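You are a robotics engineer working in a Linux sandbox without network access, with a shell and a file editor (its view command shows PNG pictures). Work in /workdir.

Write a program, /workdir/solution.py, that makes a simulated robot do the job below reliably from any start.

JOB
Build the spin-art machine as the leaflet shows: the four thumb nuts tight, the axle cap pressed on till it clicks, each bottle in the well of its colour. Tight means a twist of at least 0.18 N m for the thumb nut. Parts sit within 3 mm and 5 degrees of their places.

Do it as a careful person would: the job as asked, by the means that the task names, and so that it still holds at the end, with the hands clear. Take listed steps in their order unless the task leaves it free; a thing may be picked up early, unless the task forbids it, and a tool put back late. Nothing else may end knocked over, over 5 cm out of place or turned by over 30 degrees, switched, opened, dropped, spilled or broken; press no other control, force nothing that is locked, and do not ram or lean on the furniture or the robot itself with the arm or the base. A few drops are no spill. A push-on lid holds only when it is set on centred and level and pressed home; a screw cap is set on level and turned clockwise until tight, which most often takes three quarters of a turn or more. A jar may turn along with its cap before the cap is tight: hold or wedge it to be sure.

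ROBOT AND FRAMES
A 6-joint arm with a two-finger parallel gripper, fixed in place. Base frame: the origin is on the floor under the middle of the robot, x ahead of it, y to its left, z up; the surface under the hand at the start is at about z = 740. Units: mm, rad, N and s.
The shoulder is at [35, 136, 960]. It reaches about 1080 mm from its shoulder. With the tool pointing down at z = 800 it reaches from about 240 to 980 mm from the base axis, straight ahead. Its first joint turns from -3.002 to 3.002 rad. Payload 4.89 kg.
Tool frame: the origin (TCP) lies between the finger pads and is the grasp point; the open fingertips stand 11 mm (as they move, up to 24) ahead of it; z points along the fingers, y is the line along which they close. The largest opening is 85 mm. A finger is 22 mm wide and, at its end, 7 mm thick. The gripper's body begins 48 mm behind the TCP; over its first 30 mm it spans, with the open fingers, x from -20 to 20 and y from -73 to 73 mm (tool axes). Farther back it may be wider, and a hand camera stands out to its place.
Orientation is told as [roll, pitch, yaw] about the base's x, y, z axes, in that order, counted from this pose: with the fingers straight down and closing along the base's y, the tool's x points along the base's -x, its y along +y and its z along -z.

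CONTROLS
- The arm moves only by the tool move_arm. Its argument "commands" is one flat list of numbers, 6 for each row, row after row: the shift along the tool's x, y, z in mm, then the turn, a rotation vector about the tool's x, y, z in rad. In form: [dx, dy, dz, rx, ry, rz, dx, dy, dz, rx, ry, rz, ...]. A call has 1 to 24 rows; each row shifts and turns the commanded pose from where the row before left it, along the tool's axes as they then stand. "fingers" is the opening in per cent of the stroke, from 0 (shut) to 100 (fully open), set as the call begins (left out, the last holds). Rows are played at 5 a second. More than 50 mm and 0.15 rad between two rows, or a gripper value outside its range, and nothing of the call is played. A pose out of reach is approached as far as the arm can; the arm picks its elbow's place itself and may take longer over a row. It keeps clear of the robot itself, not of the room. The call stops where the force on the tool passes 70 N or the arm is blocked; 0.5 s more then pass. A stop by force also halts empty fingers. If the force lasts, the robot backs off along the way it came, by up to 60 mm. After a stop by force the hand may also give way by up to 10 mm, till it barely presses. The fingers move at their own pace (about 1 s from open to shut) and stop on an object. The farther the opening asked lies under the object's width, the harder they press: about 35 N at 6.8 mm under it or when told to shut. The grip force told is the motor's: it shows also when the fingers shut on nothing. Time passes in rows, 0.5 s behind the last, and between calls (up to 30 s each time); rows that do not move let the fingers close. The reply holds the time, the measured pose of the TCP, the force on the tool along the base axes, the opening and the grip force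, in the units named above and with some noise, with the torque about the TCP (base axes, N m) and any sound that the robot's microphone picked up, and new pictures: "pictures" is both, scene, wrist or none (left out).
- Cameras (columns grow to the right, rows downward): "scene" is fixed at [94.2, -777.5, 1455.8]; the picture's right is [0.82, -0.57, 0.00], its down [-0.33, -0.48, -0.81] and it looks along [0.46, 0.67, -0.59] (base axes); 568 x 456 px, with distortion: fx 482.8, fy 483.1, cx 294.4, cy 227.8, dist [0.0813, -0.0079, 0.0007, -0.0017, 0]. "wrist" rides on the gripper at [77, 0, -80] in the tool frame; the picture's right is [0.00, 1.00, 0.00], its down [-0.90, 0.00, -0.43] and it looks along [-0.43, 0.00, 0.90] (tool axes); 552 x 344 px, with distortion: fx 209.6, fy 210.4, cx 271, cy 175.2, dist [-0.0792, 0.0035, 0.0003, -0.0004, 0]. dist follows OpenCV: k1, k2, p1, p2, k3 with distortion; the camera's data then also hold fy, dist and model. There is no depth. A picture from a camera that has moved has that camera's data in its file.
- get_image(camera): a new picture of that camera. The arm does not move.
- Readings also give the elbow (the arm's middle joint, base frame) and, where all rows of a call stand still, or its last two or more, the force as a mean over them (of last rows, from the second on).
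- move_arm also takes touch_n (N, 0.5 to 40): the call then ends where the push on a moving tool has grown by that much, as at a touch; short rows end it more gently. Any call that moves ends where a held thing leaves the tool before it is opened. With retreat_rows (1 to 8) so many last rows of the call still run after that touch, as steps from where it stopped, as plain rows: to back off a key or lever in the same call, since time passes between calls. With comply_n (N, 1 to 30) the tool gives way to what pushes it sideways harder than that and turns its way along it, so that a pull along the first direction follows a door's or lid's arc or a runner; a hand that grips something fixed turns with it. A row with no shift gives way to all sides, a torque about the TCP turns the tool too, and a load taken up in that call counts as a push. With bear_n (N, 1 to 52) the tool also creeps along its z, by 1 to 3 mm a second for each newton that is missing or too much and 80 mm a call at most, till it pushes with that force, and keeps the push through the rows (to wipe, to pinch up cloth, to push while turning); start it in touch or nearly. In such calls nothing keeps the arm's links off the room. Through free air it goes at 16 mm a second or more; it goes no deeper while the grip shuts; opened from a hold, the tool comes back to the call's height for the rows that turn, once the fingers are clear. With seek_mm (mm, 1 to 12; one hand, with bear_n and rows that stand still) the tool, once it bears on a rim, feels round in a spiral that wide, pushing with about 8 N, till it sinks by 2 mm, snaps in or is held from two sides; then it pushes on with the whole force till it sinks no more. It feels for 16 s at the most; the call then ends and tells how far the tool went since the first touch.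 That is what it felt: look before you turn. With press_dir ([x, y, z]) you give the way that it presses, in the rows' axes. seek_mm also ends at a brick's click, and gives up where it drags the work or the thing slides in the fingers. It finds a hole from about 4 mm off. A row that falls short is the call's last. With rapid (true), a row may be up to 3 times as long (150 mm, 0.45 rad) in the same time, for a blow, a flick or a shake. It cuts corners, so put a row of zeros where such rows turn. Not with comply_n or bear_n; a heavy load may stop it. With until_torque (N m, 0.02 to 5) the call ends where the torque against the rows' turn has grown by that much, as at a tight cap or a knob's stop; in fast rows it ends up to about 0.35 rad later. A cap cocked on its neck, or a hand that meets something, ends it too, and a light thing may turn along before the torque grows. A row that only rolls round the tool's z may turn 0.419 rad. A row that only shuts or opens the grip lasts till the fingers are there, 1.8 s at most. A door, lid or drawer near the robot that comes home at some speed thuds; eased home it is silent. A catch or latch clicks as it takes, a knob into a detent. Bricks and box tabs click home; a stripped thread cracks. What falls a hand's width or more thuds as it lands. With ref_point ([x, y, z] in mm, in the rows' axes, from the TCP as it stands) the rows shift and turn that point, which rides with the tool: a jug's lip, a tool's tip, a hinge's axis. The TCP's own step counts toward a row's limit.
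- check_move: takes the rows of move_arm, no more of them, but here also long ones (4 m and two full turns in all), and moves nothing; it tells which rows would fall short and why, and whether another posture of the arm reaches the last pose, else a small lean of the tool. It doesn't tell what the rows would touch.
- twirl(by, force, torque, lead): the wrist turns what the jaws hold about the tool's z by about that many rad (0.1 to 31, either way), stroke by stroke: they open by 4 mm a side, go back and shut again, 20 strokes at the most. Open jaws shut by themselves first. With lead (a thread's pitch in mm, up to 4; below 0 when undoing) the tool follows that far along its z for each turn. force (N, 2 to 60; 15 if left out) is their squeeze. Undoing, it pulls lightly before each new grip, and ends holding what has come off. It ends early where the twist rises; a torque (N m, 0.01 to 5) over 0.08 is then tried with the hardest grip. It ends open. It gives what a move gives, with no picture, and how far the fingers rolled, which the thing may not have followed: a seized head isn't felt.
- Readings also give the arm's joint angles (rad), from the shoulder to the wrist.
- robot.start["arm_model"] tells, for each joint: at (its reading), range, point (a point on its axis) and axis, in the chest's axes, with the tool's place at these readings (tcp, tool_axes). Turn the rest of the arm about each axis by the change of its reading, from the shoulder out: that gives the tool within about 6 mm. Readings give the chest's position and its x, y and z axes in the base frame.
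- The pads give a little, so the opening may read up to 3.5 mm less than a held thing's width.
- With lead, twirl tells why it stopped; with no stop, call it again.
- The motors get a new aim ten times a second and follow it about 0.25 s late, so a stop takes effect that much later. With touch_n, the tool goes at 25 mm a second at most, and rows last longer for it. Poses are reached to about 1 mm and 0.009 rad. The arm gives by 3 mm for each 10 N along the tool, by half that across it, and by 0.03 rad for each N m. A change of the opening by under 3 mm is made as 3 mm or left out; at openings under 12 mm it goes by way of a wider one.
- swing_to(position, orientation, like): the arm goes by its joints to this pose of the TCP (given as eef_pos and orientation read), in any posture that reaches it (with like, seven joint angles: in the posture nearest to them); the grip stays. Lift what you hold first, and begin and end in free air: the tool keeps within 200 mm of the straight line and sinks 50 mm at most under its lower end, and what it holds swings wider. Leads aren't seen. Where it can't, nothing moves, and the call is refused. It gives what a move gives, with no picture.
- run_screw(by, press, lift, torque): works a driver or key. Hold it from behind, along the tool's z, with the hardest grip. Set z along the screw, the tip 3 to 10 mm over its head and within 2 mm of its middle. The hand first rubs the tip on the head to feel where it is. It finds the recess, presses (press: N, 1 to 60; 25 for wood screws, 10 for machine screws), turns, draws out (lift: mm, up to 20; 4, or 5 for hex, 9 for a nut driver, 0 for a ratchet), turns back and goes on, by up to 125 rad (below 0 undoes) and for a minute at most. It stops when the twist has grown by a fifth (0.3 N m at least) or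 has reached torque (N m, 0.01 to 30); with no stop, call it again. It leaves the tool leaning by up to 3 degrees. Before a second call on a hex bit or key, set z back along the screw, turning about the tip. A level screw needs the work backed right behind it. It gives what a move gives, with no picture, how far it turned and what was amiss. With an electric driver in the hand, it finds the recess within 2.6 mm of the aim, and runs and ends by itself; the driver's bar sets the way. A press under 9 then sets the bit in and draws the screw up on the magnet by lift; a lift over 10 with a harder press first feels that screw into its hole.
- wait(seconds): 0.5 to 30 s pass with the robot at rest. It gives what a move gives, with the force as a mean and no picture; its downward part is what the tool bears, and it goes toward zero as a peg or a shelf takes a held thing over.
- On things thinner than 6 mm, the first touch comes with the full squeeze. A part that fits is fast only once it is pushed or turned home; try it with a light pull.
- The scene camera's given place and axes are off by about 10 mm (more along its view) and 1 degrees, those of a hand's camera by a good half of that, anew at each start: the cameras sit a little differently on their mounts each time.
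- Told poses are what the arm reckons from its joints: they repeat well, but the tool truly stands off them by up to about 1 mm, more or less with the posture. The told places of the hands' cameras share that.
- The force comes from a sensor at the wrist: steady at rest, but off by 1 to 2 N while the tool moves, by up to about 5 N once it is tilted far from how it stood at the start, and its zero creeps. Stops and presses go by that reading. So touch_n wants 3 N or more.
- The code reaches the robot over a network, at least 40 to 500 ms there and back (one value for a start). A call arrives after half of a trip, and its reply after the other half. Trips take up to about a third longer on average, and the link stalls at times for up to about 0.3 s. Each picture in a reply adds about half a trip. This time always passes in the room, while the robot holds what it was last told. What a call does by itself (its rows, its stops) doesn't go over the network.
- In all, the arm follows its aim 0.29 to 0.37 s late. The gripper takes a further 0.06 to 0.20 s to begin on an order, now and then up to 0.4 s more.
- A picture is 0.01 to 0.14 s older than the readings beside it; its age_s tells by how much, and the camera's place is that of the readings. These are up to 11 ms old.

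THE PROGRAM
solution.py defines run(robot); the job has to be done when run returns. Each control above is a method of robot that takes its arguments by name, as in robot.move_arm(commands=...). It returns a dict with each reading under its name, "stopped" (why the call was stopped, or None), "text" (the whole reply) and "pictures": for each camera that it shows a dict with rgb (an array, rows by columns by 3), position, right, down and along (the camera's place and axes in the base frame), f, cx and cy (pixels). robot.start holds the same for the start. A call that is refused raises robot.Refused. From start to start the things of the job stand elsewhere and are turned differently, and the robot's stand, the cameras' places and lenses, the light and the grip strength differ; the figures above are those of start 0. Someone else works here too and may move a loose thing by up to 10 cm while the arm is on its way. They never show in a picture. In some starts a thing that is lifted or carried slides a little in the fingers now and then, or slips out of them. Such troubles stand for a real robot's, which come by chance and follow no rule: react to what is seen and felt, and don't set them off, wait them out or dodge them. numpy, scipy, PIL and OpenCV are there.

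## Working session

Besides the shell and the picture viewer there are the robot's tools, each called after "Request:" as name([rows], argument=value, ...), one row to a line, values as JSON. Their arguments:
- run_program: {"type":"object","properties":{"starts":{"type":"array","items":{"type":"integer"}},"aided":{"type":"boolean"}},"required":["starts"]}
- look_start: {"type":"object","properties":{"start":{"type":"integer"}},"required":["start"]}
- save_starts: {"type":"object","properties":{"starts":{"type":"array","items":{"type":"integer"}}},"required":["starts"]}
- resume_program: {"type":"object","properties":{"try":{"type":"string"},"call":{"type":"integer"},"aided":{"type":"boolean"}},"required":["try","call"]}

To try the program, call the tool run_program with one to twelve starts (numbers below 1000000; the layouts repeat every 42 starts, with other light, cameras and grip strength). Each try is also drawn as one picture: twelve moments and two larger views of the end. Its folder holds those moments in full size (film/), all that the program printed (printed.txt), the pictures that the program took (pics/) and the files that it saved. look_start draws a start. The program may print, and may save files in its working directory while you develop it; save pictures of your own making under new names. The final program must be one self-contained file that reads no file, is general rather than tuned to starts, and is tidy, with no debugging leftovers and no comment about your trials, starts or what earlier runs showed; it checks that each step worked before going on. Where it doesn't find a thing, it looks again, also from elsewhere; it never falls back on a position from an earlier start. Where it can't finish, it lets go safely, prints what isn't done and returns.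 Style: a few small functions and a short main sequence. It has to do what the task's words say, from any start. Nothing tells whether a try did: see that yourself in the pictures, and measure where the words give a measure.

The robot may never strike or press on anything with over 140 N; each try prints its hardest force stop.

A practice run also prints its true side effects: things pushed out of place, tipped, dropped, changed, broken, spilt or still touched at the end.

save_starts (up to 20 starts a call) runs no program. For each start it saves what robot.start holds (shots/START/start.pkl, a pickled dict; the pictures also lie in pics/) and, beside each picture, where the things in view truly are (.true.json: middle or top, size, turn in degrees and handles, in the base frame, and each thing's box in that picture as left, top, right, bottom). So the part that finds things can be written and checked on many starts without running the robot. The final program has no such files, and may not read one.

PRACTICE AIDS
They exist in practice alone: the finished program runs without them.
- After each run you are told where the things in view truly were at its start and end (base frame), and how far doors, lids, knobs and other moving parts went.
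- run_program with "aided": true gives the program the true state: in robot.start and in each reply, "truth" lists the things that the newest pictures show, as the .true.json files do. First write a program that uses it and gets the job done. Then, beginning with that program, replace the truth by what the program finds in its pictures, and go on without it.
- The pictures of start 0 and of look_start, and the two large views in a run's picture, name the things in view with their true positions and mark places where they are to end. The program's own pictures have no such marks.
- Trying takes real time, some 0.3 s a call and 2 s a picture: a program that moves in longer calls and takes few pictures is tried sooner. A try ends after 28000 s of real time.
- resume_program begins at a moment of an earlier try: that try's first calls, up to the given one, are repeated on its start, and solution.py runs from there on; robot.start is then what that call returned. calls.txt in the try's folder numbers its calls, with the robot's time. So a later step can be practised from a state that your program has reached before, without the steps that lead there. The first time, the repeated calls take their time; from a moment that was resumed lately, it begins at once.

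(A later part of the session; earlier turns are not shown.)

```bash
cd /workdir; cat src/p1*.py src/p2*.py
```

```text
"""Builds the spin-art machine of the leaflet. Lengths are in mm, angles in rad."""
from collections import namedtuple
from functools import lru_cache, partial

import cv2
import numpy as np
from scipy.optimize import least_squares
from scipy.spatial.transform import Rotation

PI = np.pi
TABLE = 740.0
CAMERA = np.array([77.0, 0.0, -80.0])
CELL = 2.0
CORNER = np.array([150.0, -800.0])
GRID = (550, 900)

# ---------------------------------------------------------------- the kit

# Ranges of redness, blueness, brightness and brightness less twice the redness. They are logarithms,
# counted from the table top nearby.
ANY = (-9, 9)
COLOURS = {
    'table': ((-.15, .15), (-.17, .15), (-.8, .7), ANY),
    'wood': ((.42, .95), (-.5, -.02), (-.8, .9), ANY),
    'green': ((-3, -.17), (-3, .02), (-2, 1), ANY),
    'red': ((.95, 4), (-.05, 1), (-3, .4), ANY),
    'yellow': ((.3, .85), (-4, -.45), (-.7, 1.5), ANY),
    'brass': ((.36, .8), (-1.5, -.36), (-1.1, .7), ANY),
    'orange': ((.58, 2), (-2, -.08), (-1.5, .5), ANY),
    'purple': ((.12, 1.1), (.4, 3), (-3, .2), ANY),
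    'blue': ((-2, .12), (.45, 3), (-2, .5), ANY),
    'black': ((-.12, .55), (-.12, .42), (-4, -.1), (-9, -.62)),
    'pale': ((.15, .5), (-.04, .36), (-.3, 2), ANY),
    'glare': ((.14, .36), (-4, .1), (-.05, 2), ANY),
}
# These colours fade to 'glare' where strong light drives the camera to its limit.
FADING = ('yellow', 'brass')

# A part is a stack of upright tubes. teeth: 6 for a hexagon, more for a gear, -6 for a hexagonal bore, 1 for a dome.
Tube = namedtuple('Tube', 'r bore low top teeth phase x y', defaults=(0, 0, 0, 0))
# A ring of points on a part that show a colour or, with shows=False, do not.
Mark = namedtuple('Mark', 'colour r z shows x y', defaults=(True, 0, 0))
# In the part's frame: the opening, the height of the fingertips, the turn of the hand, its place, and how far
# it leans off the part's axis, along the pads (pitch) and across them (roll).
Grip = namedtuple('Grip', 'width tip turn x y pitch roll', defaults=(0, 0, 0, 0))
# period: the turn after which it looks the same (0 if round); spare: grips that only serve to move it;
# sway: the most roll at which the pads still take it, tipping it as they shut.
Kind = namedtuple('Kind', 'tubes marks period grips spare sway', defaults=([], 0))

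AROUND = np.arange(36) * PI / 18
AXLE, MIDDLE, SPINDLE = (61, 0), (-2.5, 0), (-60, 0)
STUDS = [(123, 63), (-123, -63), (123, -63), (-123, 63)]
PURPLE_WELL, ORANGE_WELL = (21, -59.5), (21, 59.5)
PLATE = (140, 80)
BOARD_TOP = 28
NUT_TRAVEL = 6
BOARD = ([Tube(11, 0, 0, 9.5, 0, 0, *AXLE), Tube(4, 0, 9.5, 71, 0, 0, *AXLE),
          Tube(4, 0, 0, 28.5, 0, 0, *MIDDLE), Tube(4, 0, 0, 24.5, 0, 0, *SPINDLE)]
         + [Tube(3, 0, 0, 48, 0, 0, *stud) for stud in STUDS])


def across(width, tip, turns=AROUND, place=(0, 0)):
    return [Grip(width, tip, turn, *place) for turn in turns]


def bottle(colour):
    return Kind([Tube(13.5, 0, .8, 45), Tube(8.2, 0, 53.5, 64), Tube(2.5, 0, 65, 80)],
                [Mark(colour, 11, 44), Mark(colour, 7, 0), Mark('pale', 2, 60), Mark(colour, 24, 25, False)],
                0, across(27, 24), sway=.25)


KINDS = {
    'double gear': Kind(
        [Tube(41.7, 0, 0, 8, 26), Tube(20.8, 0, 8, 18, 12), Tube(8.6, 4.3, 18, 30)],
        [Mark('green', 30, 8), Mark('green', 12, 18), Mark('green', 52, 4, False)],
        PI, across(17.2, 20)),
    'spindle gear': Kind(
        [Tube(20.8, 0, 0, 8, 12, PI / 12), Tube(7.9, 0, 8, 48), Tube(5, 0, 48, 54.5, 6),
         Tube(4.3, 0, 54.5, 57.5, 6)],
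        [Mark('red', 13, 8), Mark('red', 2, 44), Mark('red', 29, 4, False)],
        PI / 3, across(16, 26)),
    'crank gear': Kind(
        [Tube(47.7, 0, 0, 8, 30, PI / 30), Tube(10.9, 0, 8, 35), Tube(8, 4.2, 35, 51, 6)],
        [Mark('yellow', 37, 8), Mark('yellow', 22, 8), Mark('yellow', 57, 4, False)],
        PI / 3, across(21.8, 16)),
    'spacer': Kind(
        [Tube(8.8, 3.4, 0, 32)],
        [Mark('black', 4, 3), Mark('black', 4, 29), Mark('black', 20, 16, False)],
        0, across(17.6, 12), sway=.6),
    'cover': Kind(
        [Tube(17, 14.2, 4, 20, 0, 0, *PURPLE_WELL), Tube(17, 14.2, 4, 20, 0, 0, *ORANGE_WELL),
         Tube(17, 11.8, 4, 13.3, 0, 0, *AXLE), Tube(14.8, 8.6, 4, 15, 0, 0, *SPINDLE)],
        [Mark('purple', 15.5, 14, True, *PURPLE_WELL), Mark('orange', 15.5, 14, True, *ORANGE_WELL),
         Mark('pale', 14.4, 12, True, *AXLE), Mark('pale', 11.7, 13, True, *SPINDLE)],
        2 * PI, across(34, 5.5, (PI / 2, -PI / 2), AXLE) + across(29.6, 5.5, (PI / 2, -PI / 2), SPINDLE)),
    'thumb nut': Kind(
        [Tube(13, 3.2, 5, 13), Tube(6.5, 3.2, 0, 5)],
        [Mark('brass', 9, 12), Mark('brass', 21, 8, False)],
        0, across(26, 4)),
    'splash guard': Kind(
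        [Tube(68, 65.3, 39.9, 40), Tube(18.2, 16, 3, 10)],
        [Mark('blue', 36, 4), Mark('blue', 60, 34), Mark('blue', 84, 30, False)],
        0, across(36.5, 4.5)),
    'turntable': Kind(
        [Tube(46, 43, 1, 20), Tube(31.5, 29, 11.4, 11.5), Tube(29, 5.3, 8.4, 8.5, -6)],
        [Mark('pale', 18, 8), Mark('pale', 41, 18), Mark('pale', 57, 12, False)],
        PI / 3, [Grip(3.5, 10, turn, -side * np.sin(turn), side * np.cos(turn))
                 for turn in AROUND for side in (44.5, -44.5)]),
    'canvas': Kind(
        [Tube(28, 0, 0, 16)],
        [Mark('pale', 22, 16), Mark('pale', 3, 16), Mark('pale', 38, 10, False)],
        0, across(56, 5.5), sway=.1),
    'crank': Kind(
        [Tube(15, 8.1, 0, 14.5, -6), Tube(8, 0, 15, 39, 0, 0, 35.7)],
        [Mark('red', 12, 13), Mark('wood', 3, 35, True, 35.7), Mark('red', 24, 8, False)],
        2 * PI, across(30, 4, (0, PI)), across(16, 20, place=(35.7, 0))),
    'axle cap': Kind(
        [Tube(8.8, 4, 0, 13), Tube(8.8, 0, 13, 16.3, 1)],
        [Mark('black', 5, 7), Mark('black', 17, 8, False)],
        0, across(17.6, 4)),
    'purple bottle': bottle('purple'),
    'orange bottle': bottle('orange'),
}

REVERSIBLE = ('spacer', 'canvas')

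# The leaflet's steps: a part, its place on the board, and over the board's top the height of its foot when it
# rests there and when it first meets what it goes on. twists: degrees to try where teeth or flats do not meet;
# key: the part on whose hexagon it sits; push: the force, in N, with which it is set down.
Step = namedtuple('Step', 'name place seat entry twists key push', defaults=((), None, 8))
STEPS = [Step(*step) for step in (
    ('double gear', MIDDLE, 0, 29),
    ('spindle gear', SPINDLE, 0, 25, (10, -10)),
    ('crank gear', AXLE, 9.5, 71, (4, -4)),
    *(('spacer', stud, 0, 48) for stud in STUDS),
    ('cover', (0, 0), 32, 71),
    *(('thumb nut', stud, 42, 48) for stud in STUDS),
    ('splash guard', SPINDLE, 36, 58),
    ('turntable', SPINDLE, 50, 76, (30, 15, -15), 'spindle gear', 3.5),
    ('canvas', SPINDLE, 58, 70),
    ('crank', AXLE, 47, 71, (12, -12, 24, -24, 6, -6), 'crank gear'),
    ('axle cap', AXLE, 64.5, 71),
    ('purple bottle', PURPLE_WELL, 36, 52),
    ('orange bottle', ORANGE_WELL, 36, 52))]


# ---------------------------------------------------------------- geometry

def frame(x=0.0, y=0.0, z=0.0, turn=(0, 0, 0)):
    """A pose as a 4 x 4 matrix; turn is a rotation vector or an angle about z."""
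    pose = np.eye(4)
    pose[:3, :3] = Rotation.from_rotvec((0, 0, turn) if np.isscalar(turn) else turn).as_matrix()
    pose[:3, 3] = x, y, z
    return pose


def carry(pose, points):
    return np.asarray(points, float) @ pose[:3, :3].T + pose[:3, 3]


def heading(pose):
    return np.arctan2(pose[1, 0], pose[0, 0])


def tilt(pose):
    return np.arccos(np.clip(pose[2, 2], -1, 1))


def wrap(angle, period=2 * PI):
    return (angle + period / 2) % period - period / 2


def apart(a, b):
    """The level distance between two poses."""
    return np.hypot(*(a - b)[:2, 3])


def ring(r, angles, z, x=0.0, y=0.0):
    return np.stack([x + r * np.cos(angles), y + r * np.sin(angles), np.full(len(angles), z)], 1)


def radii(tube, angles):
    """The outer and inner radius of a tube in these directions."""
    outer, inner = np.full(np.shape(angles), tube.r), np.full(np.shape(angles), tube.bore)
    if abs(tube.teeth) > 1:
        off = np.abs(wrap(angles - tube.phase, 2 * PI / abs(tube.teeth)))
        if tube.teeth > 6:
            outer = outer - np.interp(off * tube.teeth / (2 * PI), [.09, .2, .33], [0, 2.8, 6.3])
        elif tube.teeth > 0:
            outer = outer / np.cos(off)
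        else:
            inner = inner / np.cos(off)
    return outer, inner


def rims(tube):
    """Points round both ends of a tube."""
    ends = (tube.r, tube.low), (tube.r / 2 if tube.teeth == 1 else tube.r, tube.top)
    return np.vstack([ring(r, AROUND, z, tube.x, tube.y) for r, z in ends])


def shell(kind):
    """Points on a part's outside, in its own frame."""
    points = [*map(rims, kind.tubes), ring(.5 * kind.tubes[0].r, AROUND, 0)]
    if kind is KINDS['cover']:
        points.append(box_points(((-PLATE[0], -PLATE[1], 0), (*PLATE, 0)), 12))
    return np.vstack(points)


def finger_length(width):
    """How far the fingertips stand ahead of the TCP."""
    return np.sqrt(57 ** 2 - (width / 2 - 6) ** 2) - 32.7


def finger_boxes(width):
    """Opposite corners of the boxes that make up both fingers, in the tool's frame."""
    half, tip = width / 2, finger_length(width)
    boxes = [((-11, half, tip - 37), (11, half + 7.5, tip)),
             ((-7, half, tip - 37), (7, half + 13, tip - 11)),
             ((-14, half, tip - 58), (14, half + 24, tip - 37)),
             ((-20, half, -78), (20, min(half + 45, 73), tip - 44)),
             ((-14, half, -78), (14, 67, -58))]
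    return [np.array(box) * (1, side, 1) for box in boxes for side in (1, -1)]


def box_points(box, step):
    axes = [np.linspace(a, b, int(abs(b - a) / step) + 2) for a, b in zip(*box)]
    return np.stack(np.meshgrid(*axes), -1).reshape(-1, 3)


def tool_pose(reply):
    pose = frame(*reply['eef_pos'])
    pose[:3, :3] = Rotation.from_euler('xyz', reply['orientation']).as_matrix() * (-1, 1, -1)
    return pose


# ---------------------------------------------------------------- seeing

# How far a pose is likely to be off: three shifts and three turns.
ON_TABLE = (2, 2, 0, 0, 0, .1)
IN_HAND = (.15, 1.5, 3, .005, .005, .01)
RESTING = (3, 3, 1, 0, 0, .3)
ANY_WAY = (3, 3, 3, .2, .2, .2)
# The least support by edges at which a part counts as seen.
FOUND = .25
# The tilts, in degrees, at which a fallen part may come to rest, and how likely they are.
TILTS = {0: 2, 10: 1, 25: 1, 45: 1, 70: 1, 90: 4, 105: 1, 135: 1, 180: 2}


class View:
    """A wrist picture with its camera. trim corrects the camera's place on the hand (mm) and its axes (0.01 rad)."""

    def __init__(self, reply, trim):
        self.picture = picture = reply['pictures']['wrist']
        self.rgb = cv2.GaussianBlur(picture['rgb'].astype(np.float32), (0, 0), 0.7)
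        self.lens = np.array([[picture['f'], 0, picture['cx']], [0, picture['fy'], picture['cy']], [0, 0, 1]])
        self.dist = np.array(picture['dist'], float)
        self.told = Rotation.from_matrix([picture['right'], picture['down'], picture['along']]).as_matrix()
        self.tool, self.width = tool_pose(reply), reply['width']
        self.tint = self.against_table()
        self.maps = {}
        self.correct(trim)
        self.mask_fingers()
        self.grain = self.edge_directions()

    def correct(self, trim):
        self.trim = trim
        self.eye = carry(self.tool, CAMERA + trim[:3])
        self.axes = Rotation.from_rotvec(trim[3:6] / 100).as_matrix() @ self.told
        return self

    def mask_fingers(self):
        self.free = np.zeros(self.rgb.shape[:2], np.uint8)
        self.free[4:-4, 4:-4] = 1
        for box in finger_boxes(self.width):
            corners = self.project(carry(self.tool, box_points(box, 100)))
            cv2.fillConvexPoly(self.free, cv2.convexHull(np.int32(corners.round())), 0)
        self.free = cv2.erode(self.free, np.ones((7, 7)))

    def against_table(self):
        red, green, blue = np.log(self.rgb + 6).transpose(2, 0, 1)
        tint = np.dstack([red - green, blue - green, green])
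        table = (tint[..., 0] < -.12) & (tint[..., 1] < .05) & (green > np.log(45))
        usual = np.median(tint[table], 0) if table.sum() > 500 else np.array([-.32, -.23, 4.7])
        weight = np.float32((np.abs(tint - usual)[..., :2] < (.14, .12)).all(2) & table)
        near = cv2.GaussianBlur(np.dstack([tint * weight[..., None], weight]), (0, 0), 14)
        tint -= (near[..., :3] + usual * 1e-3) / (near[..., 3:] + 1e-3)
        return np.dstack([tint, tint[..., 2] - 2 * tint[..., 0]]).astype(np.float32)

    def edge_directions(self):
        """For each pixel, the square of the complex direction of its edge; it fades to 0 where there is none."""
        shades = np.sqrt(self.rgb + 4)
        along = (cv2.Sobel(shades, -1, 0, 1) - 1j * cv2.Sobel(shades, -1, 1, 0)) / 8
        return np.complex64((along ** 2).sum(2) / ((np.abs(along) ** 2).sum(2) + .06) * self.free)

    def colour(self, name):
        """How well each pixel has this colour, from 0 to 1."""
        if name not in self.maps:
            low, high = np.transpose(COLOURS[name])
            inside = np.minimum(self.tint - low, high - self.tint) / (.1, .1, .3, .3)
            self.maps[name] = np.float32(np.clip(inside.min(2) + .5, 0, 1))
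            if name in FADING:
                self.maps[name] = np.minimum(self.maps[name] + self.colour('glare'), 1)
        return self.maps[name]

    def project(self, points):
        seen = (points - self.eye) @ self.axes.T
        x, y = np.moveaxis(seen[..., :2] / np.maximum(seen[..., 2:], 1), -1, 0)
        k1, k2, p1, p2, k3 = self.dist
        rr = np.minimum(x * x + y * y, 4.5)
        gain = 1 + rr * (k1 + rr * (k2 + rr * k3))
        bent = np.stack([x * gain + 2 * p1 * x * y + p2 * (rr + 2 * x * x),
                         y * gain + 2 * p2 * x * y + p1 * (rr + 2 * y * y)], -1)
        return bent * np.diag(self.lens)[:2] + self.lens[:2, 2]

    def rays(self, mask):
        """For the pixels of a mask, the way from the eye that leads 1 mm down."""
        pixels = np.argwhere(mask & (self.free > 0))[:, None, ::-1].astype(float)
        if not len(pixels):
            return np.zeros((0, 3))
        flat = cv2.undistortPointsIter(pixels, self.lens, self.dist, None, None, (3, 30, 1e-3))[:, 0]
        rays = np.c_[flat, np.ones(len(flat))] @ self.axes
        rays = rays[rays[:, 2] < -.3]
        return rays / -rays[:, 2:]

    def on_plane(self, mask, z):
        """Where the pixels of a mask lie, if they are at height z."""
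        return (self.eye + self.rays(mask) * (self.eye[2] - z))[:, :2]

    def read(self, image, pixels):
        """The nearest pixels' values; those outside the picture read as its rim."""
        u, v = np.moveaxis(np.clip(pixels + .5, 0, np.array(image.shape[1::-1]) - 1).astype(int), -1, 0)
        return image[v, u]

    def across(self, points, tangents, reach):
        """Colour profiles across the edges through these points, in steps of half a pixel."""
< truncated lines 337-382 >
... + sight * np.r_[.7:10:.7, 10:90:2][:, None, None]).T
    shown = np.ones(len(points), bool)
    for tube in tubes:
        outer, inner = radii(tube, np.arctan2(y - tube.y, x - tube.x))
        r = np.hypot(x - tube.x, y - tube.y)
        if tube.teeth == 1:
            r = np.hypot(r, (z - tube.low) * tube.r / (tube.top - tube.low))
        shown &= ~((r < outer - .15) & (r > inner + .15) & (z > tube.low) & (z < tube.top)).any(1)
    return points[shown], tangents[shown] / np.linalg.norm(tangents[shown], axis=1)[:, None]


def edges(view, tubes, pose, reach):
    """Outline points with the nearest picture edge of each: its pixel, its normal and its strength."""
    points, tangents = outline(tubes, carry(np.linalg.inv(pose), view.eye))
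    pixels, normals, profiles, free = view.across(carry(pose, points), tangents @ pose[:3, :3].T, reach + 1)
    shades = np.sqrt(profiles + 4)
    offsets, strength = peaks(np.linalg.norm(shades[:, 2:] - shades[:, :-2], axis=2))
    return points[free], (pixels + normals * offsets[:, None])[free], normals[free], strength[free]


def fit(views, tubes, pose, slack, reaches=(4, 2.5, 1.5, 1.5), pivot=None):
    """Moves a pose onto the edges in the pictures. slack: how far it is likely to shift and to turn about
    the pivot, along the hand's level axes. Gives the pose and the share of its outline that is on an edge."""
    axes = frame(*(pose[:3, 3] if pivot is None else pivot), heading(views[-1].tool))
    local = np.linalg.inv(axes) @ pose

    def moved(change):
        return axes @ frame(*(change * slack)[:3], (change * slack)[3:]) @ local

    def misses(change):
        return np.concatenate([((view.project(carry(moved(change), points)) - pixels) * normals).sum(1)
                               for view, (points, pixels, normals, _) in zip(views, found)])

    change = np.zeros(6)
    for reach in reaches:
        found = [edges(view, tubes, moved(change), reach) for view in views]
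        strength = np.concatenate([entry[3] for entry in found])
        if len(strength) < 15:
            return pose, 0.0
        for _ in range(3):
            miss = misses(change)
            slope = np.stack([misses(change + step) - miss for step in np.eye(6) * .01]) * 100
            weight = np.clip(strength / .7, 0, 1) / (1 + (3 * miss / reach) ** 2) * 300 / len(miss)
            change -= np.linalg.solve(slope * weight @ slope.T + np.eye(6), slope * weight @ miss + change)
    return moved(change), np.mean((np.abs(misses(change)) < .8) & (strength > .25))


def lock(views, tubes, pose, span, rise=0):
    """Shifts a pose, by up to span sideways and rise upward, to where its outline runs most along edges.
    Gives the pose and that support, from 0 to 1."""
    steps = np.arange(-span, span + .1, 1.2)
    shifts = np.stack(np.meshgrid(steps, steps, np.arange(-rise, rise + .1, 2.5)), -1).reshape(-1, 3)
    support, count = np.zeros(len(shifts)), 0
    for view in views:
        points, tangents = outline(tubes, carry(np.linalg.inv(pose), view.eye))
        points, onward = (carry(pose, p)[::len(p) // 150 + 1] for p in (points, points + .2 * tangents))
        pixels = view.project(points)
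        free = view.read(view.free, pixels) > 0
        along = np.exp(-2j * np.angle((view.project(onward) - pixels) @ (1, 1j)))
        support += (view.read(view.grain, view.project(points[free] + shifts[:, None])) @ along[free]).real
        count += free.sum()
    return frame(*shifts[support.argmax()]) @ pose, support.max() / max(count, 20 * len(views))


def best_turn(views, kind, pose):
    """Turns a toothed or hexagonal part to where its outline meets the edges best: first by its teeth,
    then, a tooth at a time, by its hexagon or its other teeth."""
    def strength(turned):
        return sum(np.sqrt(edges(view, kind.tubes, turned, .5)[3]).sum() for view in views)

    def hexagon_support(turned):
        return lock(views, hexagon, fit(views, hexagon, turned, (.5, .5, .5, 0, 0, 0), (2, 1.5))[0], 0)[1]

    if not 0 < kind.period < 2 * PI:
        return pose
    pitch, hexagon = 2 * PI / max(kind.tubes[0].teeth, 6), [tube for tube in kind.tubes if tube.teeth == 6]
    pose = max((pose @ frame(turn=turn) for turn in np.arange(12) * pitch / 12), key=strength)
    pose = fit(views, kind.tubes, pose, (1, 1, 0, 0, 0, .05), (1.5, 1.5))[0]
    return max((pose @ frame(turn=turn) for turn in np.arange(0, kind.period - .01, pitch)),
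               key=hexagon_support if hexagon else strength)


def likeness(marks, views, poses):
    """How well the marks show at each of these poses, from 0 to 1. Poses that fail one mark get no further."""
    scores, alive = np.ones(len(poses)), np.arange(len(poses))
    for mark in marks:
        points = (poses[alive, :3] @ np.c_[ring(mark.r, AROUND[::3], mark.z, mark.x, mark.y), np.ones(12)].T).swapaxes(1, 2)
        total, weights = 0, 1e-3
        for view in views:
            pixels = view.project(points)
            weight = view.read(view.free, pixels) * (300 / np.linalg.norm(points - view.eye, axis=2)) ** 2
            shown = view.read(view.colour(mark.colour), pixels)
            total = total + (weight * (shown if mark.shows else 1 - shown)).sum(1)
            weights = weights + weight.sum(1)
        scores[alive] *= total / weights
        scores[scores < .08] = 0
        alive = np.flatnonzero(scores)
    return scores ** (1 / len(marks))


def spot(kind, views, z, allowed):
    """Likely poses of a part that stands at height z, each with its likeness, the best first."""
    mark = kind.marks[0]
    seen = np.vstack([view.on_plane(view.colour(mark.colour) > .5, z + mark.z) for view in views])
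    seen = np.unique((seen / 3).round(), axis=0) * 3
    if mark.r > 5:
        seen = (seen[:, None] + ring(mark.r, AROUND[::3], 0)[:, :2]).reshape(-1, 2)
        seen, votes = np.unique((seen / 3).round(), axis=0, return_counts=True)
        seen = seen[votes >= 6] * 3
    seen = seen[allowed(seen)]
    poses, scores = np.zeros((0, 4, 4)), np.zeros(0)
    for turn in np.arange(90) * PI / 45 if kind.period == 2 * PI else [0]:
        tried = np.tile(frame(z=z, turn=turn) @ frame(-mark.x, -mark.y), (len(seen), 1, 1))
        tried[:, :2, 3] += seen
        like = likeness(kind.marks, views, tried)
        poses, scores = np.vstack([poses, tried[like > 0]]), np.r_[scores, like[like > 0]]
    found = []
    while len(poses):
        best = poses[scores.argmax()]
        near = np.hypot(*(poses - best)[:, :2, 3].T) < 1.8 * kind.tubes[0].r
        middle = poses[near & (scores > .95 * scores.max()), :3, 3].mean(0)
        found.append((frame(*middle, heading(best)), scores.max()))
        poses, scores = poses[~near], scores[~near]
    return found


def sightings(kind, views, z, allowed, most):
    """Poses of up to so many parts of a kind, each with a score from its colours and edges, the best first."""
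    found = []
    for pose, score in spot(kind, views, z, allowed)[:most + 3]:
        nearest = sorted((view for view in views if view.read(view.free, view.project(pose[:3, 3]))),
                         key=lambda view: np.linalg.norm(view.eye - pose[:3, 3]))[:3]
        if nearest and score > .6:
            if kind.tubes[0].teeth <= 6:
                pose = lock(nearest, kind.tubes, pose, 8.4)[0]
            slack = (2, 2, 0, 0, 0, .05 * (kind.period == 2 * PI))
            fits = [fit([view], kind.tubes, pose, slack, (2.5, 1.5)) for view in nearest]
            found.append((fits[0][0], score + np.mean([share for _, share in fits])))
    return sorted(found, key=lambda entry: -entry[1])


def guesses(kind, views, floors, allowed):
    """Poses in any attitude and on any of the floors that suit a part's colours, the best first."""
    mark, count, chance = kind.marks[0], 10000, np.random.default_rng()
    rays = [view.rays(view.colour(mark.colour) > .5) for view in views]
    eyes, rays = np.repeat([view.eye for view in views], list(map(len, rays)), 0), np.vstack(rays)
    poses, scores, tilts = np.zeros((0, 4, 4)), np.zeros(0), np.radians(np.repeat(*zip(*TILTS.items())))
    for _ in range(12 * (len(rays) > 0)):
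        spin, yaw, angle = chance.uniform(0, 2 * PI, (3, count))
        turns = Rotation.from_euler('zyz', np.c_[spin, chance.choice(tilts, count), yaw]).as_matrix()
        anchors = np.einsum('nij,nj->ni', turns, ring(mark.r, angle, mark.z, mark.x, mark.y))
        z = chance.choice(floors, count) - (turns[:, 2] @ shell(kind)[::3].T).min(1) + anchors[:, 2]
        pixels = chance.integers(len(rays), size=count)
        tried = np.tile(np.eye(4), (count, 1, 1))
        tried[:, :3, :3] = turns
        tried[:, :3, 3] = eyes[pixels] + rays[pixels] * (eyes[pixels, 2] - z)[:, None] - anchors
        tried = tried[allowed(tried)]
        like = likeness(kind.marks, views, tried)
        poses, scores = np.vstack([poses, tried[like > .4]]), np.r_[scores, like[like > .4]]
    poses = poses[np.argsort(-scores)]
    ends = poses[:, :3] @ np.transpose([(0, 0, -20, 1), (kind.tubes[-1].x, 0, 40, 1)])
    return poses[np.sort(np.unique((ends.reshape(-1, 6) / 12).round(), axis=0, return_index=True)[1])]


def merit(view, tubes, pose):
    """How closely an outline lies on strong edges and parts two hues. It tells a part's attitudes apart."""
    points, pixels, normals, strength = edges(view, tubes, pose, 1)
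    if len(points) < 10:
        return 0.0
    misses = ((view.project(carry(pose, points)) - pixels) * normals).sum(1)
    inside = np.zeros_like(view.free)
    for tube in tubes:
        corners = np.int32(view.project(carry(pose, rims(tube))) * 16)
        cv2.fillConvexPoly(inside, cv2.convexHull(corners), 255, cv2.LINE_AA, 4)
    near = (cv2.dilate(inside, np.ones((13, 13))) > 127) & (view.free > 0)
    shape, hues = (values - values.mean(0) for values in (inside[near], view.tint[near][:, :2]))
    explained = ((shape @ hues) ** 2).sum() / ((shape @ shape) * (hues ** 2).sum() + 1e-6)
    return max(np.sum(np.sqrt(strength) * np.exp(-2 * misses ** 2) - .2), 0) / (1.02 - explained)


def examine(kind, views, starts, allowed):
    """The pose, near one of the starts, that suits close pictures best, or None. Square attitudes go first."""
    def polished(pose, slack):
        pivot = carry(pose, middle[:3, 3])
        pose = best_turn(views, kind, fit(views, kind.tubes, pose, slack, (4, 2.5, 1.5), pivot)[0])
        pose = fit(views, kind.tubes, pose, slack, (2, 1.5), pivot)[0]
        plausible = (allowed(pose[None])[0] and likeness(kind.marks, views, pose[None])[0] > .5
                     and lock(views, kind.tubes, pose, 0)[1] > FOUND)
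        square = abs(np.sin(2 * tilt(pose))) < .001
        return pose, sum(merit(view, kind.tubes, pose) for view in views) * (1 + .25 * square) * plausible

    def best(entries, count):
        """The best entries that differ from each other."""
        kept = []
        for pose, score in sorted(entries, key=lambda entry: -entry[1]):
            if all(pose[:3, 2] @ other[:3, 2] < .97 or np.abs(pose - other).max() > 5 for other, _ in kept):
                kept.append((pose, score))
        return kept[:count]

    def improve(poses, count, slack):
        return [polished(pose, slack) for pose, _ in best([lock(views, kind.tubes, p, 6, 2.5) for p in poses], count)]

    found, chance, middle = [], np.random.default_rng(), frame(*shell(kind).mean(0))
    for angle, weight in TILTS.items():
        alike = [pose for pose in starts if round(np.degrees(tilt(pose))) == angle]
        found += improve(alike[:12 * weight], 2 * weight, RESTING)
    for spread in (.3, .15):
        found = best(found, 3)
        found += [polished(pose @ middle @ frame(turn=(PI, 0, 0)) @ np.linalg.inv(middle), RESTING) for pose, _ in found]
        found += improve([pose @ middle @ frame(turn=turn) @ np.linalg.inv(middle) for pose, _ in best(found, 3)
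                          for turn in chance.normal(0, spread, (12, 3))], 6, ANY_WAY)
    SAY('ranked', [(round(np.degrees(tilt(p))), round(float(s))) for p, s in best(found, 3)])
    return next((pose for pose, score in best(found, 1) if score > 0), None)


def rough_board(view):
    """The pose of the board's top, from the largest patch of wood in the picture."""
    wood = cv2.morphologyEx(np.uint8(view.colour('wood') > .5), cv2.MORPH_OPEN, np.ones((7, 7)))
    count, labels, stats, _ = cv2.connectedComponentsWithStats(wood)
    if count < 2:
        return None
    patch = view.on_plane(labels == 1 + stats[1:, 4].argmax(), TABLE + BOARD_TOP)
    if len(patch) < 500:
        return None
    middle, size, degrees = cv2.minAreaRect(np.float32(patch))
    if np.abs(np.sort(size) - np.sort(PLATE) * 2).max() > 45:
        return None
    return frame(*middle, TABLE + BOARD_TOP, np.radians(degrees) + (size[1] > size[0]) * PI / 2)


def board_edges(view, board, reach):
    """Points on the rim of the board's top where wood meets table in the picture, with pixels and normals."""
    corners = np.array([(1, 1, 0), (-1, 1, 0), (-1, -1, 0), (1, -1, 0)]) * (*PLATE, 0)
    sides = list(zip(corners, np.roll(corners, 1, 0)))
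    points = np.vstack([np.linspace(a, b, 50)[2:-2] for a, b in sides])
    tangents = np.repeat([np.sign(b - a) for a, b in sides], 46, 0)
    outward = np.cross((0, 0, 1), tangents)
    pixels, normals, profiles, free = view.across(carry(board, points), tangents @ board[:3, :3].T, reach + 4)
    red, green, blue = profiles.transpose(2, 0, 1)
    warmth = (red - green) / (red + green + 10)
    inner, outer = warmth[:, :-16], warmth[:, 16:]
    meets = (inner > .01) & (inner < .25) & (outer < np.minimum(inner - .06, 0)) & (blue < green + 4)[:, 16:]
    offsets, strength = peaks(((red - green)[:, 6:-10] - (red - green)[:, 10:-6]) * meets)
    sharp = ((carry(np.linalg.inv(board), view.eye) - points) * outward).sum(1) < -2
    good = free & sharp & (strength > 0)
    return points[good], (pixels + normals * offsets[:, None])[good], normals[good]


def fit_board(views, board, trim, calibrate=False):
    """Fits the board's pose to its rim in the pictures and, if asked, the camera's trim as well.
    Gives both, and how many rim points agree."""
    def unpack(x):
        return board @ frame(x[0], x[1], 0, x[2] / 100), x[4:] if calibrate else trim

    def misses(x):
        pose, tried = unpack(x)
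        return np.concatenate([((view.correct(tried).project(carry(pose, points)) - pixels) * normals).sum(1)
                               for view, (points, pixels, normals) in zip(views, found)]) + x[3]

    x = np.r_[np.zeros(4), trim][:10 if calibrate else 4]
    for reach in (20, 10, 4, 2.5):
        found = [board_edges(view.correct(unpack(x)[1]), unpack(x)[0], reach) for view in views]
        x = least_squares(lambda y: np.r_[misses(y), .02 * y, .5 * y[3]], x,
                          loss='soft_l1', f_scale=max(.3, reach / 10)).x
    return *unpack(x), np.sum(np.abs(misses(x)) < .8)
```

```bash
cd /workdir; sed -n 98,150p src/p2.py; echo ------; cat src/p3.py
```

```text
    def across(self, points, tangents, reach):
        """Colour profiles across the edges through these points, in steps of half a pixel."""
        pixels = self.project(points)
        along = self.project(points + .2 * tangents) - pixels
        normals = along[:, ::-1] * (1, -1) / (np.linalg.norm(along, axis=1)[:, None] + 1e-9)
        lines = pixels[:, None] + normals[:, None] * np.arange(-reach, reach + .1, .5)[:, None]
        profiles = cv2.remap(self.rgb, np.float32(lines), None, cv2.INTER_LINEAR)
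        return pixels, normals, profiles, self.read(self.free, lines).all(1)


def peaks(steps):
    """For each row of half-pixel samples, the offset of its peak from the middle, and its height."""
    best = steps[:, 1:-1].argmax(1)
    before, peak, after = (steps[np.arange(len(steps)), best + k] for k in range(3))
    shift = np.clip(.5 * (before - after) / np.minimum(before - 2 * peak + after, -1e-6), -1, 1)
    return .5 * (best + 1 + shift - (steps.shape[1] - 1) / 2), peak * (peak >= np.maximum(before, after))


def contour(tube, eye):
    """Yields points and tangents of a tube's rims and of its flanks as an eye sees them."""
    if tube.teeth == 1:
        size, middle = np.array([tube.r, tube.r, tube.top - tube.low]), (tube.x, tube.y, tube.low)
        toward = (eye - middle) / size
        side = np.cross(toward, (0, 0, 1))
        axes = np.array([axis / np.linalg.norm(axis) for axis in (side, np.cross(side, toward))]) * size
        yield middle + ring(1, AROUND[1:18], 0)[:, :2] @ axes, ring(1, AROUND[10:27], 0)[:, :2] @ axes
        return
    count = 14 * tube.teeth if tube.teeth > 6 else 6 * int(max(6, tube.r * .7))
    angles = np.arange(count) * 2 * PI / count + .01
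    for side, z in [(0, tube.top), (0, tube.low), (1, tube.top), (1, tube.low)][:4 if tube.bore else 2]:
        here, onward = (ring(radii(tube, a)[side], a, z, tube.x, tube.y) for a in (angles, angles + 1e-3))
        yield here, onward - here
    dx, dy = eye[0] - tube.x, eye[1] - tube.y
    if tube.teeth == 6:
        flanks = tube.phase + AROUND[3::6]
    elif tube.teeth <= 0 and np.hypot(dx, dy) > tube.r:
        flanks = np.arctan2(dy, dx) + np.arccos(tube.r / np.hypot(dx, dy)) * np.array([-1, 1])
    else:
        return
    for z in np.arange(tube.low + 1, tube.top - .9, 1.2):
        yield ring(radii(tube, flanks)[0], flanks, z, tube.x, tube.y), [(0, 0, 1)] * len(flanks)


def outline(tubes, eye):
    """Points and tangents of the edges that an eye sees, all in the part's frame."""
    points, tangents = map(np.vstack, zip(*(piece for tube in tubes for piece in contour(tube, eye))))
    sight = (eye - points) / np.linalg.norm(eye - points, axis=1)[:, None]
    x, y, z = (points + sight * np.r_[.7:10:.7, 10:90:2][:, None, None]).T
    shown = np.ones(len(points), bool)
    for tube in tubes:
        outer, inner = radii(tube, np.arctan2(y - tube.y, x - tube.x))
        r = np.hypot(x - tube.x, y - tube.y)
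------
# ---------------------------------------------------------------- the bench

NOWHERE = frame()
LANDMARKS = ('cover', 'thumb nut', 'splash guard', 'purple bottle', 'orange bottle')


class Part:
    """A part of the kit. views: the close pictures that gave its pose, if any."""

    def __init__(self, name, pose):
        self.name, self.kind, self.pose, self.views = name, KINDS[name], pose, []
        self.shell = shell(self.kind)

    def outside(self):
        return carry(self.pose, self.shell)

    def middle(self):
        return carry(self.pose, self.shell.mean(0))

    def upright(self):
        return tilt(self.pose) < .06

    def sits_on(self, seat):
        """Whether it is on this seat; a thumb nut may be any way down its stud."""
        lowest = -NUT_TRAVEL - 2 if self.name == 'thumb nut' else -3
        turned = abs(wrap(heading(self.pose) - heading(seat))) if self.kind.period == 2 * PI else 0
        return apart(self.pose, seat) < 2.5 and lowest < (self.pose - seat)[2, 3] < 2 and turned < .07 and self.upright()


def shifted(tube, pose):
    x, y, z = carry(pose, (tube.x, tube.y, 0))
    return tube._replace(x=x, y=y, low=tube.low + z, top=tube.top + z)


def cells(points):
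    """The indices of the map cells under these points."""
    index = np.clip(((points[..., :2] - CORNER) / CELL + .5).astype(int), 0, np.array(GRID) - 1)
    return index[..., 0], index[..., 1]


def cell_points(z):
    x, y = np.indices(GRID) * CELL + CORNER[:, None, None]
    return np.stack([x, y, np.full(GRID, z)], -1)


def disc(radius):
    return cv2.getStructuringElement(cv2.MORPH_ELLIPSE, (2 * int(radius / CELL) + 1,) * 2)


def footprint(points):
    rim = cv2.convexHull(np.int32(np.stack(cells(points)[::-1], 1)))
    return cv2.fillConvexPoly(np.zeros(GRID, np.uint8), rim, 1) > 0


def pile(heights, pose, tubes, plate=None):
    """Raises a height map to the tops of these tubes and, if given, of a plate of that thickness."""
    for tube in tubes:
        points = carry(pose, rims(tube._replace(r=tube.r + .5)))
        solid = footprint(points)
        if tube.bore > 20:
            solid &= ~footprint(carry(pose, ring(tube.bore - 1.5, AROUND, tube.top)))
        np.maximum(heights, points[:, 2].max(), out=heights, where=solid)
    if plate is not None:
        points = carry(pose, box_points(((-PLATE[0], -PLATE[1], plate), (*PLATE, plate)), 999))
        np.maximum(heights, points[:, 2].max(), out=heights, where=footprint(points))
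    return heights


class Bench:
    """What is known to stand where: the board, the loose and the mounted parts, and all else."""

    def __init__(self, board):
        self.board, self.loose, self.mounted = board, [], []
        self.others, self.top = np.zeros(GRID, np.float32), np.ones(GRID, bool)

    @property
    def table(self):
        return self.board[2, 3] - BOARD_TOP

    def heights(self, without=None):
        """A map of the heights of all that stands on the table; bare table reads 0."""
        heights = pile(self.others.copy(), self.board, BOARD, 0)
        for part in self.loose + self.mounted:
            if part is not without:
                pile(heights, part.pose, part.kind.tubes, 4 if part.name == 'cover' else None)
        return heights

    def covered(self, without=None):
        """A map of where the board and the known parts stand."""
        covered = pile(np.zeros(GRID), self.board, [], 0) > 0
        for part in self.loose + self.mounted:
            if part is not without:
                covered |= footprint(part.outside())
        return covered

    def may_hold(self, part, spot, radius, poses):
        """Which of these poses a lost part may have: near a spot, not sunk in, and not in a like part's place."""
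        middles = poses[:, :3] @ np.r_[part.shell.mean(0), 1]
        fine = self.top[cells(middles)] & (self.others[cells(middles)] < TABLE + 100)
        fine &= np.hypot(*(middles - spot)[:, :2].T) < radius
        x, y, z = (np.linalg.inv(self.board)[:3] @ poses @ np.c_[part.shell, np.ones(len(part.shell))][::6].T).swapaxes(0, 1)
        fine &= (z > np.where((abs(x) < PLATE[0] - 3) & (abs(y) < PLATE[1] - 3), 0, -BOARD_TOP) - 3).all(1)
        for known in self.loose + self.mounted:
            if known is not part and known.kind.marks[0].colour == part.kind.marks[0].colour:
                x, y, z = carry(np.linalg.inv(known.pose), middles).T
                for tube in known.kind.tubes:
                    fine &= (np.hypot(x - tube.x, y - tube.y) > tube.r + 2) | (z > tube.top + 2) | (z < tube.low - 9)
        return fine

    def sighting(self, part, view, radius):
        """Where a picture shows a part, upright on the table and near its last place; or None."""
        free = ~self.covered(without=part) & self.top & (self.others < TABLE + 30)
        found = sightings(part.kind, [view], self.table,
                          lambda xy: (np.hypot(*(xy - part.pose[:2, 3]).T) < radius) & free[cells(xy)], 1)
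        pose, score = max(found, key=lambda entry: entry[1] - apart(entry[0], part.pose) / 400, default=(None, 0))
        if score <= 1.1:
            return None
        pose = best_turn([view], part.kind, fit([view], part.kind.tubes, pose, ON_TABLE)[0])
        pose = fit([view], part.kind.tubes, pose, ON_TABLE, (1.5, 1.5))[0]
        SAY('sight', part.name, pose[:2, 3], round(np.degrees(heading(pose)), 1), round(float(score), 2), round(lock([view], part.kind.tubes, pose, 0)[1], 2), 'MOVED' * int(apart(pose, part.pose) > 10), round(apart(pose, part.pose)))
        return pose if lock([view], part.kind.tubes, pose, 0)[1] > FOUND else None

    def refresh(self, view, without):
        """Follows the loose parts that someone has moved: those where bare table shows in their place."""
        bare = view.colour('table') * view.free
        for part in self.loose:
            rings = [ring(mark.r, AROUND, mark.z, mark.x, mark.y) for mark in part.kind.marks if mark.shows]
            if part is not without and view.read(bare, view.project(carry(part.pose, rings))).mean(1).max() > .4:
                pose = self.sighting(part, view, 130)
                if pose is not None and apart(pose, part.pose) > 15:
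                    SAY('REFRESH', part.name, part.pose[:2, 3], pose[:2, 3])
                    part.pose = pose

    def track(self, view):
        """Follows the board, which slides easily: by its rim, or by the cover and what stands on it.
        Tells whether the picture showed it well enough."""
        names = [part.name for part in self.mounted]
        if 'cover' in names:
            tubes = [] if names.count('thumb nut') == 4 else [tube._replace(low=36) for tube in BOARD[4:]]
            for part in self.mounted[names.index('cover'):]:
                local = np.linalg.inv(self.board) @ part.pose
                tubes += [shifted(tube, local) for tube in part.kind.tubes if part.name in LANDMARKS]
            board, share = fit([view], tubes, self.board, (3, 3, 0, 0, 0, .03), (8, 5, 3, 1.5, 1.5))
            seen = share > .3
        else:
            board, _, share = fit_board([view], self.board, view.trim)
            seen = share >= 60
        SAY('track', (board - self.board)[:2, 3], round(np.degrees(wrap(heading(board) - heading(self.board))), 2), round(share, 2), board[:2, 3])
        if seen:
            for part in self.mounted:
                part.pose = board @ np.linalg.inv(self.board) @ part.pose
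            self.board = board
        return seen

    def survey(self, views, wanted):
        """Finds the wanted parts (a list of names), and maps the walls, the leaflet and other things."""
        points = cell_points(TABLE)
        bare = np.max([view.read(view.colour('table') * view.free, view.project(points)) for view in views], 0)
        bare = cv2.morphologyEx(np.uint8(bare > .5), cv2.MORPH_OPEN, disc(6))
        _, labels, stats, _ = cv2.connectedComponentsWithStats(cv2.dilate(bare, disc(10)))
        bare[labels != 1 + stats[1:, 4].argmax()] = 0
        top = cv2.fillConvexPoly(np.zeros(GRID, np.uint8), cv2.convexHull(cv2.findNonZero(bare)), 1)
        self.top, near_bare = top > 0, cv2.dilate(bare, disc(75)) & top > 0
        for name in sorted(set(wanted), key=lambda name: (name != 'cover', -KINDS[name].tubes[0].r, name[0] == 'a')):
            taken = self.covered()
            found = sightings(KINDS[name], views, self.table, lambda xy: (near_bare & ~taken)[cells(xy)],
                              wanted.count(name))
            poses = [pose for pose, score in found if score > 1.1] + [NOWHERE] * 4
            self.loose += [Part(name, pose) for pose in poses[:wanted.count(name)]]
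        known = cv2.dilate(np.uint8(self.covered()), disc(12))
        self.map_others(bare, cv2.morphologyEx(top & (1 - bare) & (1 - known), cv2.MORPH_OPEN, disc(6)))

    def map_others(self, bare, things):
        """Small things count as low, wide ones as slopes like the leaflet, the table's far sides as walls."""
        wide = cv2.dilate(cv2.morphologyEx(things, cv2.MORPH_OPEN, disc(40)), disc(20)) & things
        depth = np.cumsum(wide, 0) * CELL
        self.others = np.float32(things * (TABLE + 16) + np.minimum(2 * depth, 250) * wide)
        rows, columns = np.nonzero(bare)
        self.others[rows.max() + 4:] = self.others[:, columns.max() + 4:] = TABLE + 500
```

```bash
cd /workdir; cat src/p4.py
```

```text
# ---------------------------------------------------------------- the arm

SHOULDER = np.array([60.0, 0.0, 960.0])
CRUISE = TABLE + 215
STILL = [0] * 6
# What it costs to come within so many mm of a thing, and to ask for what the arm cannot do.
MARGINS = {0: 1000, 2: 100, 4: 20, 6: 5, 9: 1, 13: .2}
BARRED = 1e6
# The underside of the wrist's housings and of the forearm, from the forearm's end.
BOWL = np.vstack([ring(40 * np.sin(angle), AROUND[::4] + angle, -40 * np.cos(angle)) for angle in (.2, .6, 1, 1.5)])
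FOREARM = np.vstack([BOWL + middle for end in ((0, 134, -12), (-230, 7, 57)) for middle in np.linspace((0, -12, 0), end, 12)])


def hand(x, y, z, yaw=0.0, lean=0.0, roll=0.0):
    """A pose of the tool; it points down, or with a lean toward its yaw."""
    return tool_pose({'eef_pos': (x, y, z), 'orientation': (roll, -lean, yaw)})


def raised(pose, rise):
    return frame(z=rise) @ pose


def posture(pose):
    """For a pose of the tool: the first joint's angle, the forearm's end and the last joint's angle."""
    wrist = carry(pose, (0, 0, -242)) - SHOULDER
    swing = np.arctan2(wrist[1], wrist[0]) - np.arcsin(134 / max(np.hypot(*wrist[:2]), 134))
    side = np.array([-np.sin(swing), np.cos(swing), 0])
    outward = np.cross(pose[:3, 2], side)
    outward /= np.linalg.norm(outward)
    forearm = SHOULDER + wrist - 134 * side - 100 * outward
    return swing, forearm, np.arctan2(outward @ pose[:3, 1], -outward @ pose[:3, 0])


def stretch(pose):
    """The distance from the shoulder to the forearm's end; 817 with a straight elbow."""
    return np.linalg.norm(posture(pose)[1] - SHOULDER)


def within_reach(pose, most=808):
    return 185 < stretch(pose) < most and abs(posture(pose)[2]) < 2.93


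def drawn_in(pose, most=806):
    """The pose, shifted toward the robot as far as the arm's reach asks."""
    while stretch(pose) > most:
        swing = posture(pose)[0]
        pose = frame(-2 * np.cos(swing), -2 * np.sin(swing)) @ pose
    return pose


def stance(pose):
    """The arguments of hand() for a pose, with the yaw counted on from the arm's own direction."""
    roll, pitch, yaw = Rotation.from_matrix(pose[:3, :3] * (-1, 1, -1)).as_euler('xyz')
    swing = posture(pose)[0]
    return np.r_[pose[:3, 3], swing + wrap(yaw - swing), -pitch, roll]


@lru_cache
def hand_points(width):
    """Points of the gripper's body with the camera, and of the fingers."""
    boxes = [((35, -24, -115), (108, 24, -68)), ((-55, -14, -120), (-38, 14, -80))]
    body = np.vstack([*(box_points(box, 11) for box in boxes), *(ring(40, AROUND[::2], z) for z in range(-300, -77, 12))])
    return body, np.vstack([box_points(box, 4 if box[1][2] > -5 else 9) for box in finger_boxes(width)])


class Room:
    """Rates poses of the hand by how near it comes to the things in a height map."""

    def __init__(self, heights):
        self.heights = heights
        self.levels = np.stack([cv2.dilate(heights, disc(margin)) + margin for margin in MARGINS], -1)

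    @staticmethod
    def points(pose, width):
        """Points of the forearm, of the gripper's body and of the fingers."""
        swing, forearm, _ = posture(pose)
        return carry(frame(*forearm, swing), FOREARM), *(carry(pose, points) for points in hand_points(round(width)))

    def cost(self, pose, width):
        """The forearm must keep clear, since the wrist does not feel what it touches."""
        forearm, body, fingers = self.points(pose, width)
        points = np.vstack([forearm, body, fingers])
        touching = self.levels[cells(points)] > points[:, 2:]
        barred = (touching[:len(forearm), 3].any() or forearm[:, 2].min() < TABLE + 20 or body[:, 2].min() < TABLE + 4
                  or not within_reach(pose))
        return np.sqrt(touching.sum(0)) @ list(MARGINS.values()) + .1 * abs(posture(pose)[2]) + BARRED * barred

    def least_height(self, pose, width, load):
        """The height of the TCP at which the arm and its load just pass over all things."""
        points = np.vstack([*self.points(pose, width), carry(pose, load)])
        below = np.maximum(self.levels[(*cells(points), -1)] - max(MARGINS), TABLE)
        return pose[2, 3] + (below - points[:, 2]).max()

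    def corner(self, start, end, radius):
        """The corner of the two-legged level way that leads over the fewest things."""
        coarse = cv2.dilate(self.heights, np.ones((5, 5)))[2::5, 2::5]
        need = np.maximum(cv2.dilate(coarse, disc(radius / 5)), cv2.dilate(coarse, disc(130 / 5)) - 100)
        corners = np.vstack([(start + end) / 2, cell_points(0)[::12, ::12, :2].reshape(-1, 2)])
        along = np.linspace(0, 1, 40)[:, None, None]
        ways = np.concatenate([start + (corners - start) * along, corners + (end - corners) * along])
        out = np.linalg.norm(ways - SHOULDER[:2], axis=2)
        astray = (out < min(380, *out[[0, -1], 0])) | (out > max(860, *out[[0, -1], 0]))
        rows, columns = cells(ways)
        toll = 1 + np.maximum(need[rows // 5, columns // 5] - TABLE, 0) / 25 + 50 * astray
        return corners[(toll[1:] * np.linalg.norm(np.diff(ways, axis=0), axis=2)).sum(0).argmin()]

    def way(self, start, end, width, load, clearance):
        """Poses from start to end that keep the hand and its load (points in the tool's frame) over all things.
        The hand turns all along, or on that part of the way where it has room."""
        first, last, most = stance(start), stance(end), max(806, stretch(start), stretch(end))
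        radius = np.hypot(*(load @ start[:3, :3].T)[:, :2].T).max(initial=25) + 25
        corners = np.array([first[:2], self.corner(first[:2], last[:2], radius), last[:2]])
        reached = np.r_[0, np.linalg.norm(np.diff(corners, axis=0), axis=1).cumsum()]
        along, options = np.linspace(0, reached[-1], 60), []
        for turning in ((0, 59), (0, 30), (30, 59), (20, 40)):
            stances = first + np.interp(range(60), turning, (0, 1))[:, None] * (last - first)
            stances[:, :2] = np.transpose([np.interp(along, reached, values) for values in corners.T])
            poses = [drawn_in(hand(*values), most) for values in stances]
            need = np.array([self.least_height(pose, width, load) for pose in poses])
            strain = sum(abs(posture(pose)[2]) > 3 for pose in poses)
            options.append((np.maximum(need - CRUISE, 0).sum() + 100 * strain, poses, need))
        _, poses, need = min(options, key=lambda option: option[0])
        need = np.minimum(need + clearance, CRUISE)
        need[[0, -1]] = np.maximum(need[[0, -1]], (first[2], last[2]))
        heights = (need - 1.5 * np.maximum(np.abs(along - along[:, None]) - 15, 0)).max(1)
        return [drawn_in(raised(pose, z - pose[2, 3]), most + 4) for pose, z in zip(poses, heights)] + [end]


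class Trouble(Exception):
    """Something went wrong."""


class Arm:
    def __init__(self, robot):
        self.robot, self.trim, self.sounds = robot, np.zeros(6), ''
        self.note(robot.start)

    def note(self, reply):
        self.reply, self.pose, self.width = reply, tool_pose(reply), reply['width']
        self.sounds += reply['text'].partition('heard:')[2].partition('\n')[0]

    def play(self, rows, opening=None, **options):
        """Plays rows of move_arm. Tells what stopped them, if anything."""
        if opening is not None:
            options['fingers'] = float(np.clip(opening / .85, 0, 100))
        for first in range(0, len(rows), 24):
            commands = [float(value) for row in rows[first:first + 24] for value in row]
            self.note(self.robot.move_arm(commands=commands, **options))
            if self.reply['stopped']:
                break
        return self.reply['stopped']

    def rows(self, goals, step, turn=.13):
        """Rows that lead through the poses in straight lines, by so many mm and rad a row."""
        stances = np.array([stance(pose) for pose in (self.pose, *goals)])
        changes = np.abs(np.diff(stances, axis=0))
        efforts = np.maximum(np.linalg.norm(changes[:, :3], axis=1) / step, changes[:, 3:].sum(1) / turn)
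        reached = np.r_[0, efforts.cumsum()]
        along = np.linspace(0, reached[-1], int(reached[-1]) + 2)
        poses = [hand(*values) for values in zip(*(np.interp(along, reached, values) for values in stances.T))]
        shifts = [np.linalg.inv(here) @ there for here, there in zip(poses, poses[1:])]
        return [[*shift[:3, 3], *Rotation.from_matrix(shift[:3, :3]).as_rotvec()] for shift in shifts]

    def move(self, *goals, step=40, **options):
        return self.play(self.rows(goals, step), **options)

    def go(self, *goals, **options):
        """A move that nothing should stop."""
        stopped = self.move(*goals, **options)
        if stopped:
            raise Trouble(stopped)

    def can_reach(self, pose):
        """Whether the arm can come down to a pose from above."""
        above = [stance(raised(low, max(TABLE + 160 - low[2, 3], 0))) for low in (self.pose, pose)]
        way = [drawn_in(hand(*values), 795) for values in np.linspace(*above, 20)]
        commands = np.ravel(self.rows([*way, pose], 120, .6)).tolist()
        return 'every row is in reach' in self.robot.check_move(commands=commands)['text']

    def roll_to(self, angle, step, **options):
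        """Sets the fingers, then turns the last joint to an angle, by so many rad a row."""
        by = angle - self.reply['joint angles'][-1]
        count = int(abs(by) / step) + 1
        return self.play([STILL] + [[0, 0, 0, 0, 0, by / count]] * count, **options)

    def grip(self, opening):
        self.play([STILL] * 2, opening)

    def look(self):
        self.play([STILL], pictures='wrist')
        return View(self.reply, self.trim)


def look_around(arm, board):
    """Pictures of the whole table."""
    views = []
    arm.go(drawn_in(raised(arm.pose, max(1020 - arm.pose[2, 3], 0))), opening=85)
    for dx, dy in ((-200, 0), (-200, 300), (50, 330), (50, 0), (50, -330), (-200, -300)):
        arm.go(drawn_in(hand(board[0, 3] + dx, board[1, 3] + dy, 1020)))
        views.append(arm.look())
    return views
```

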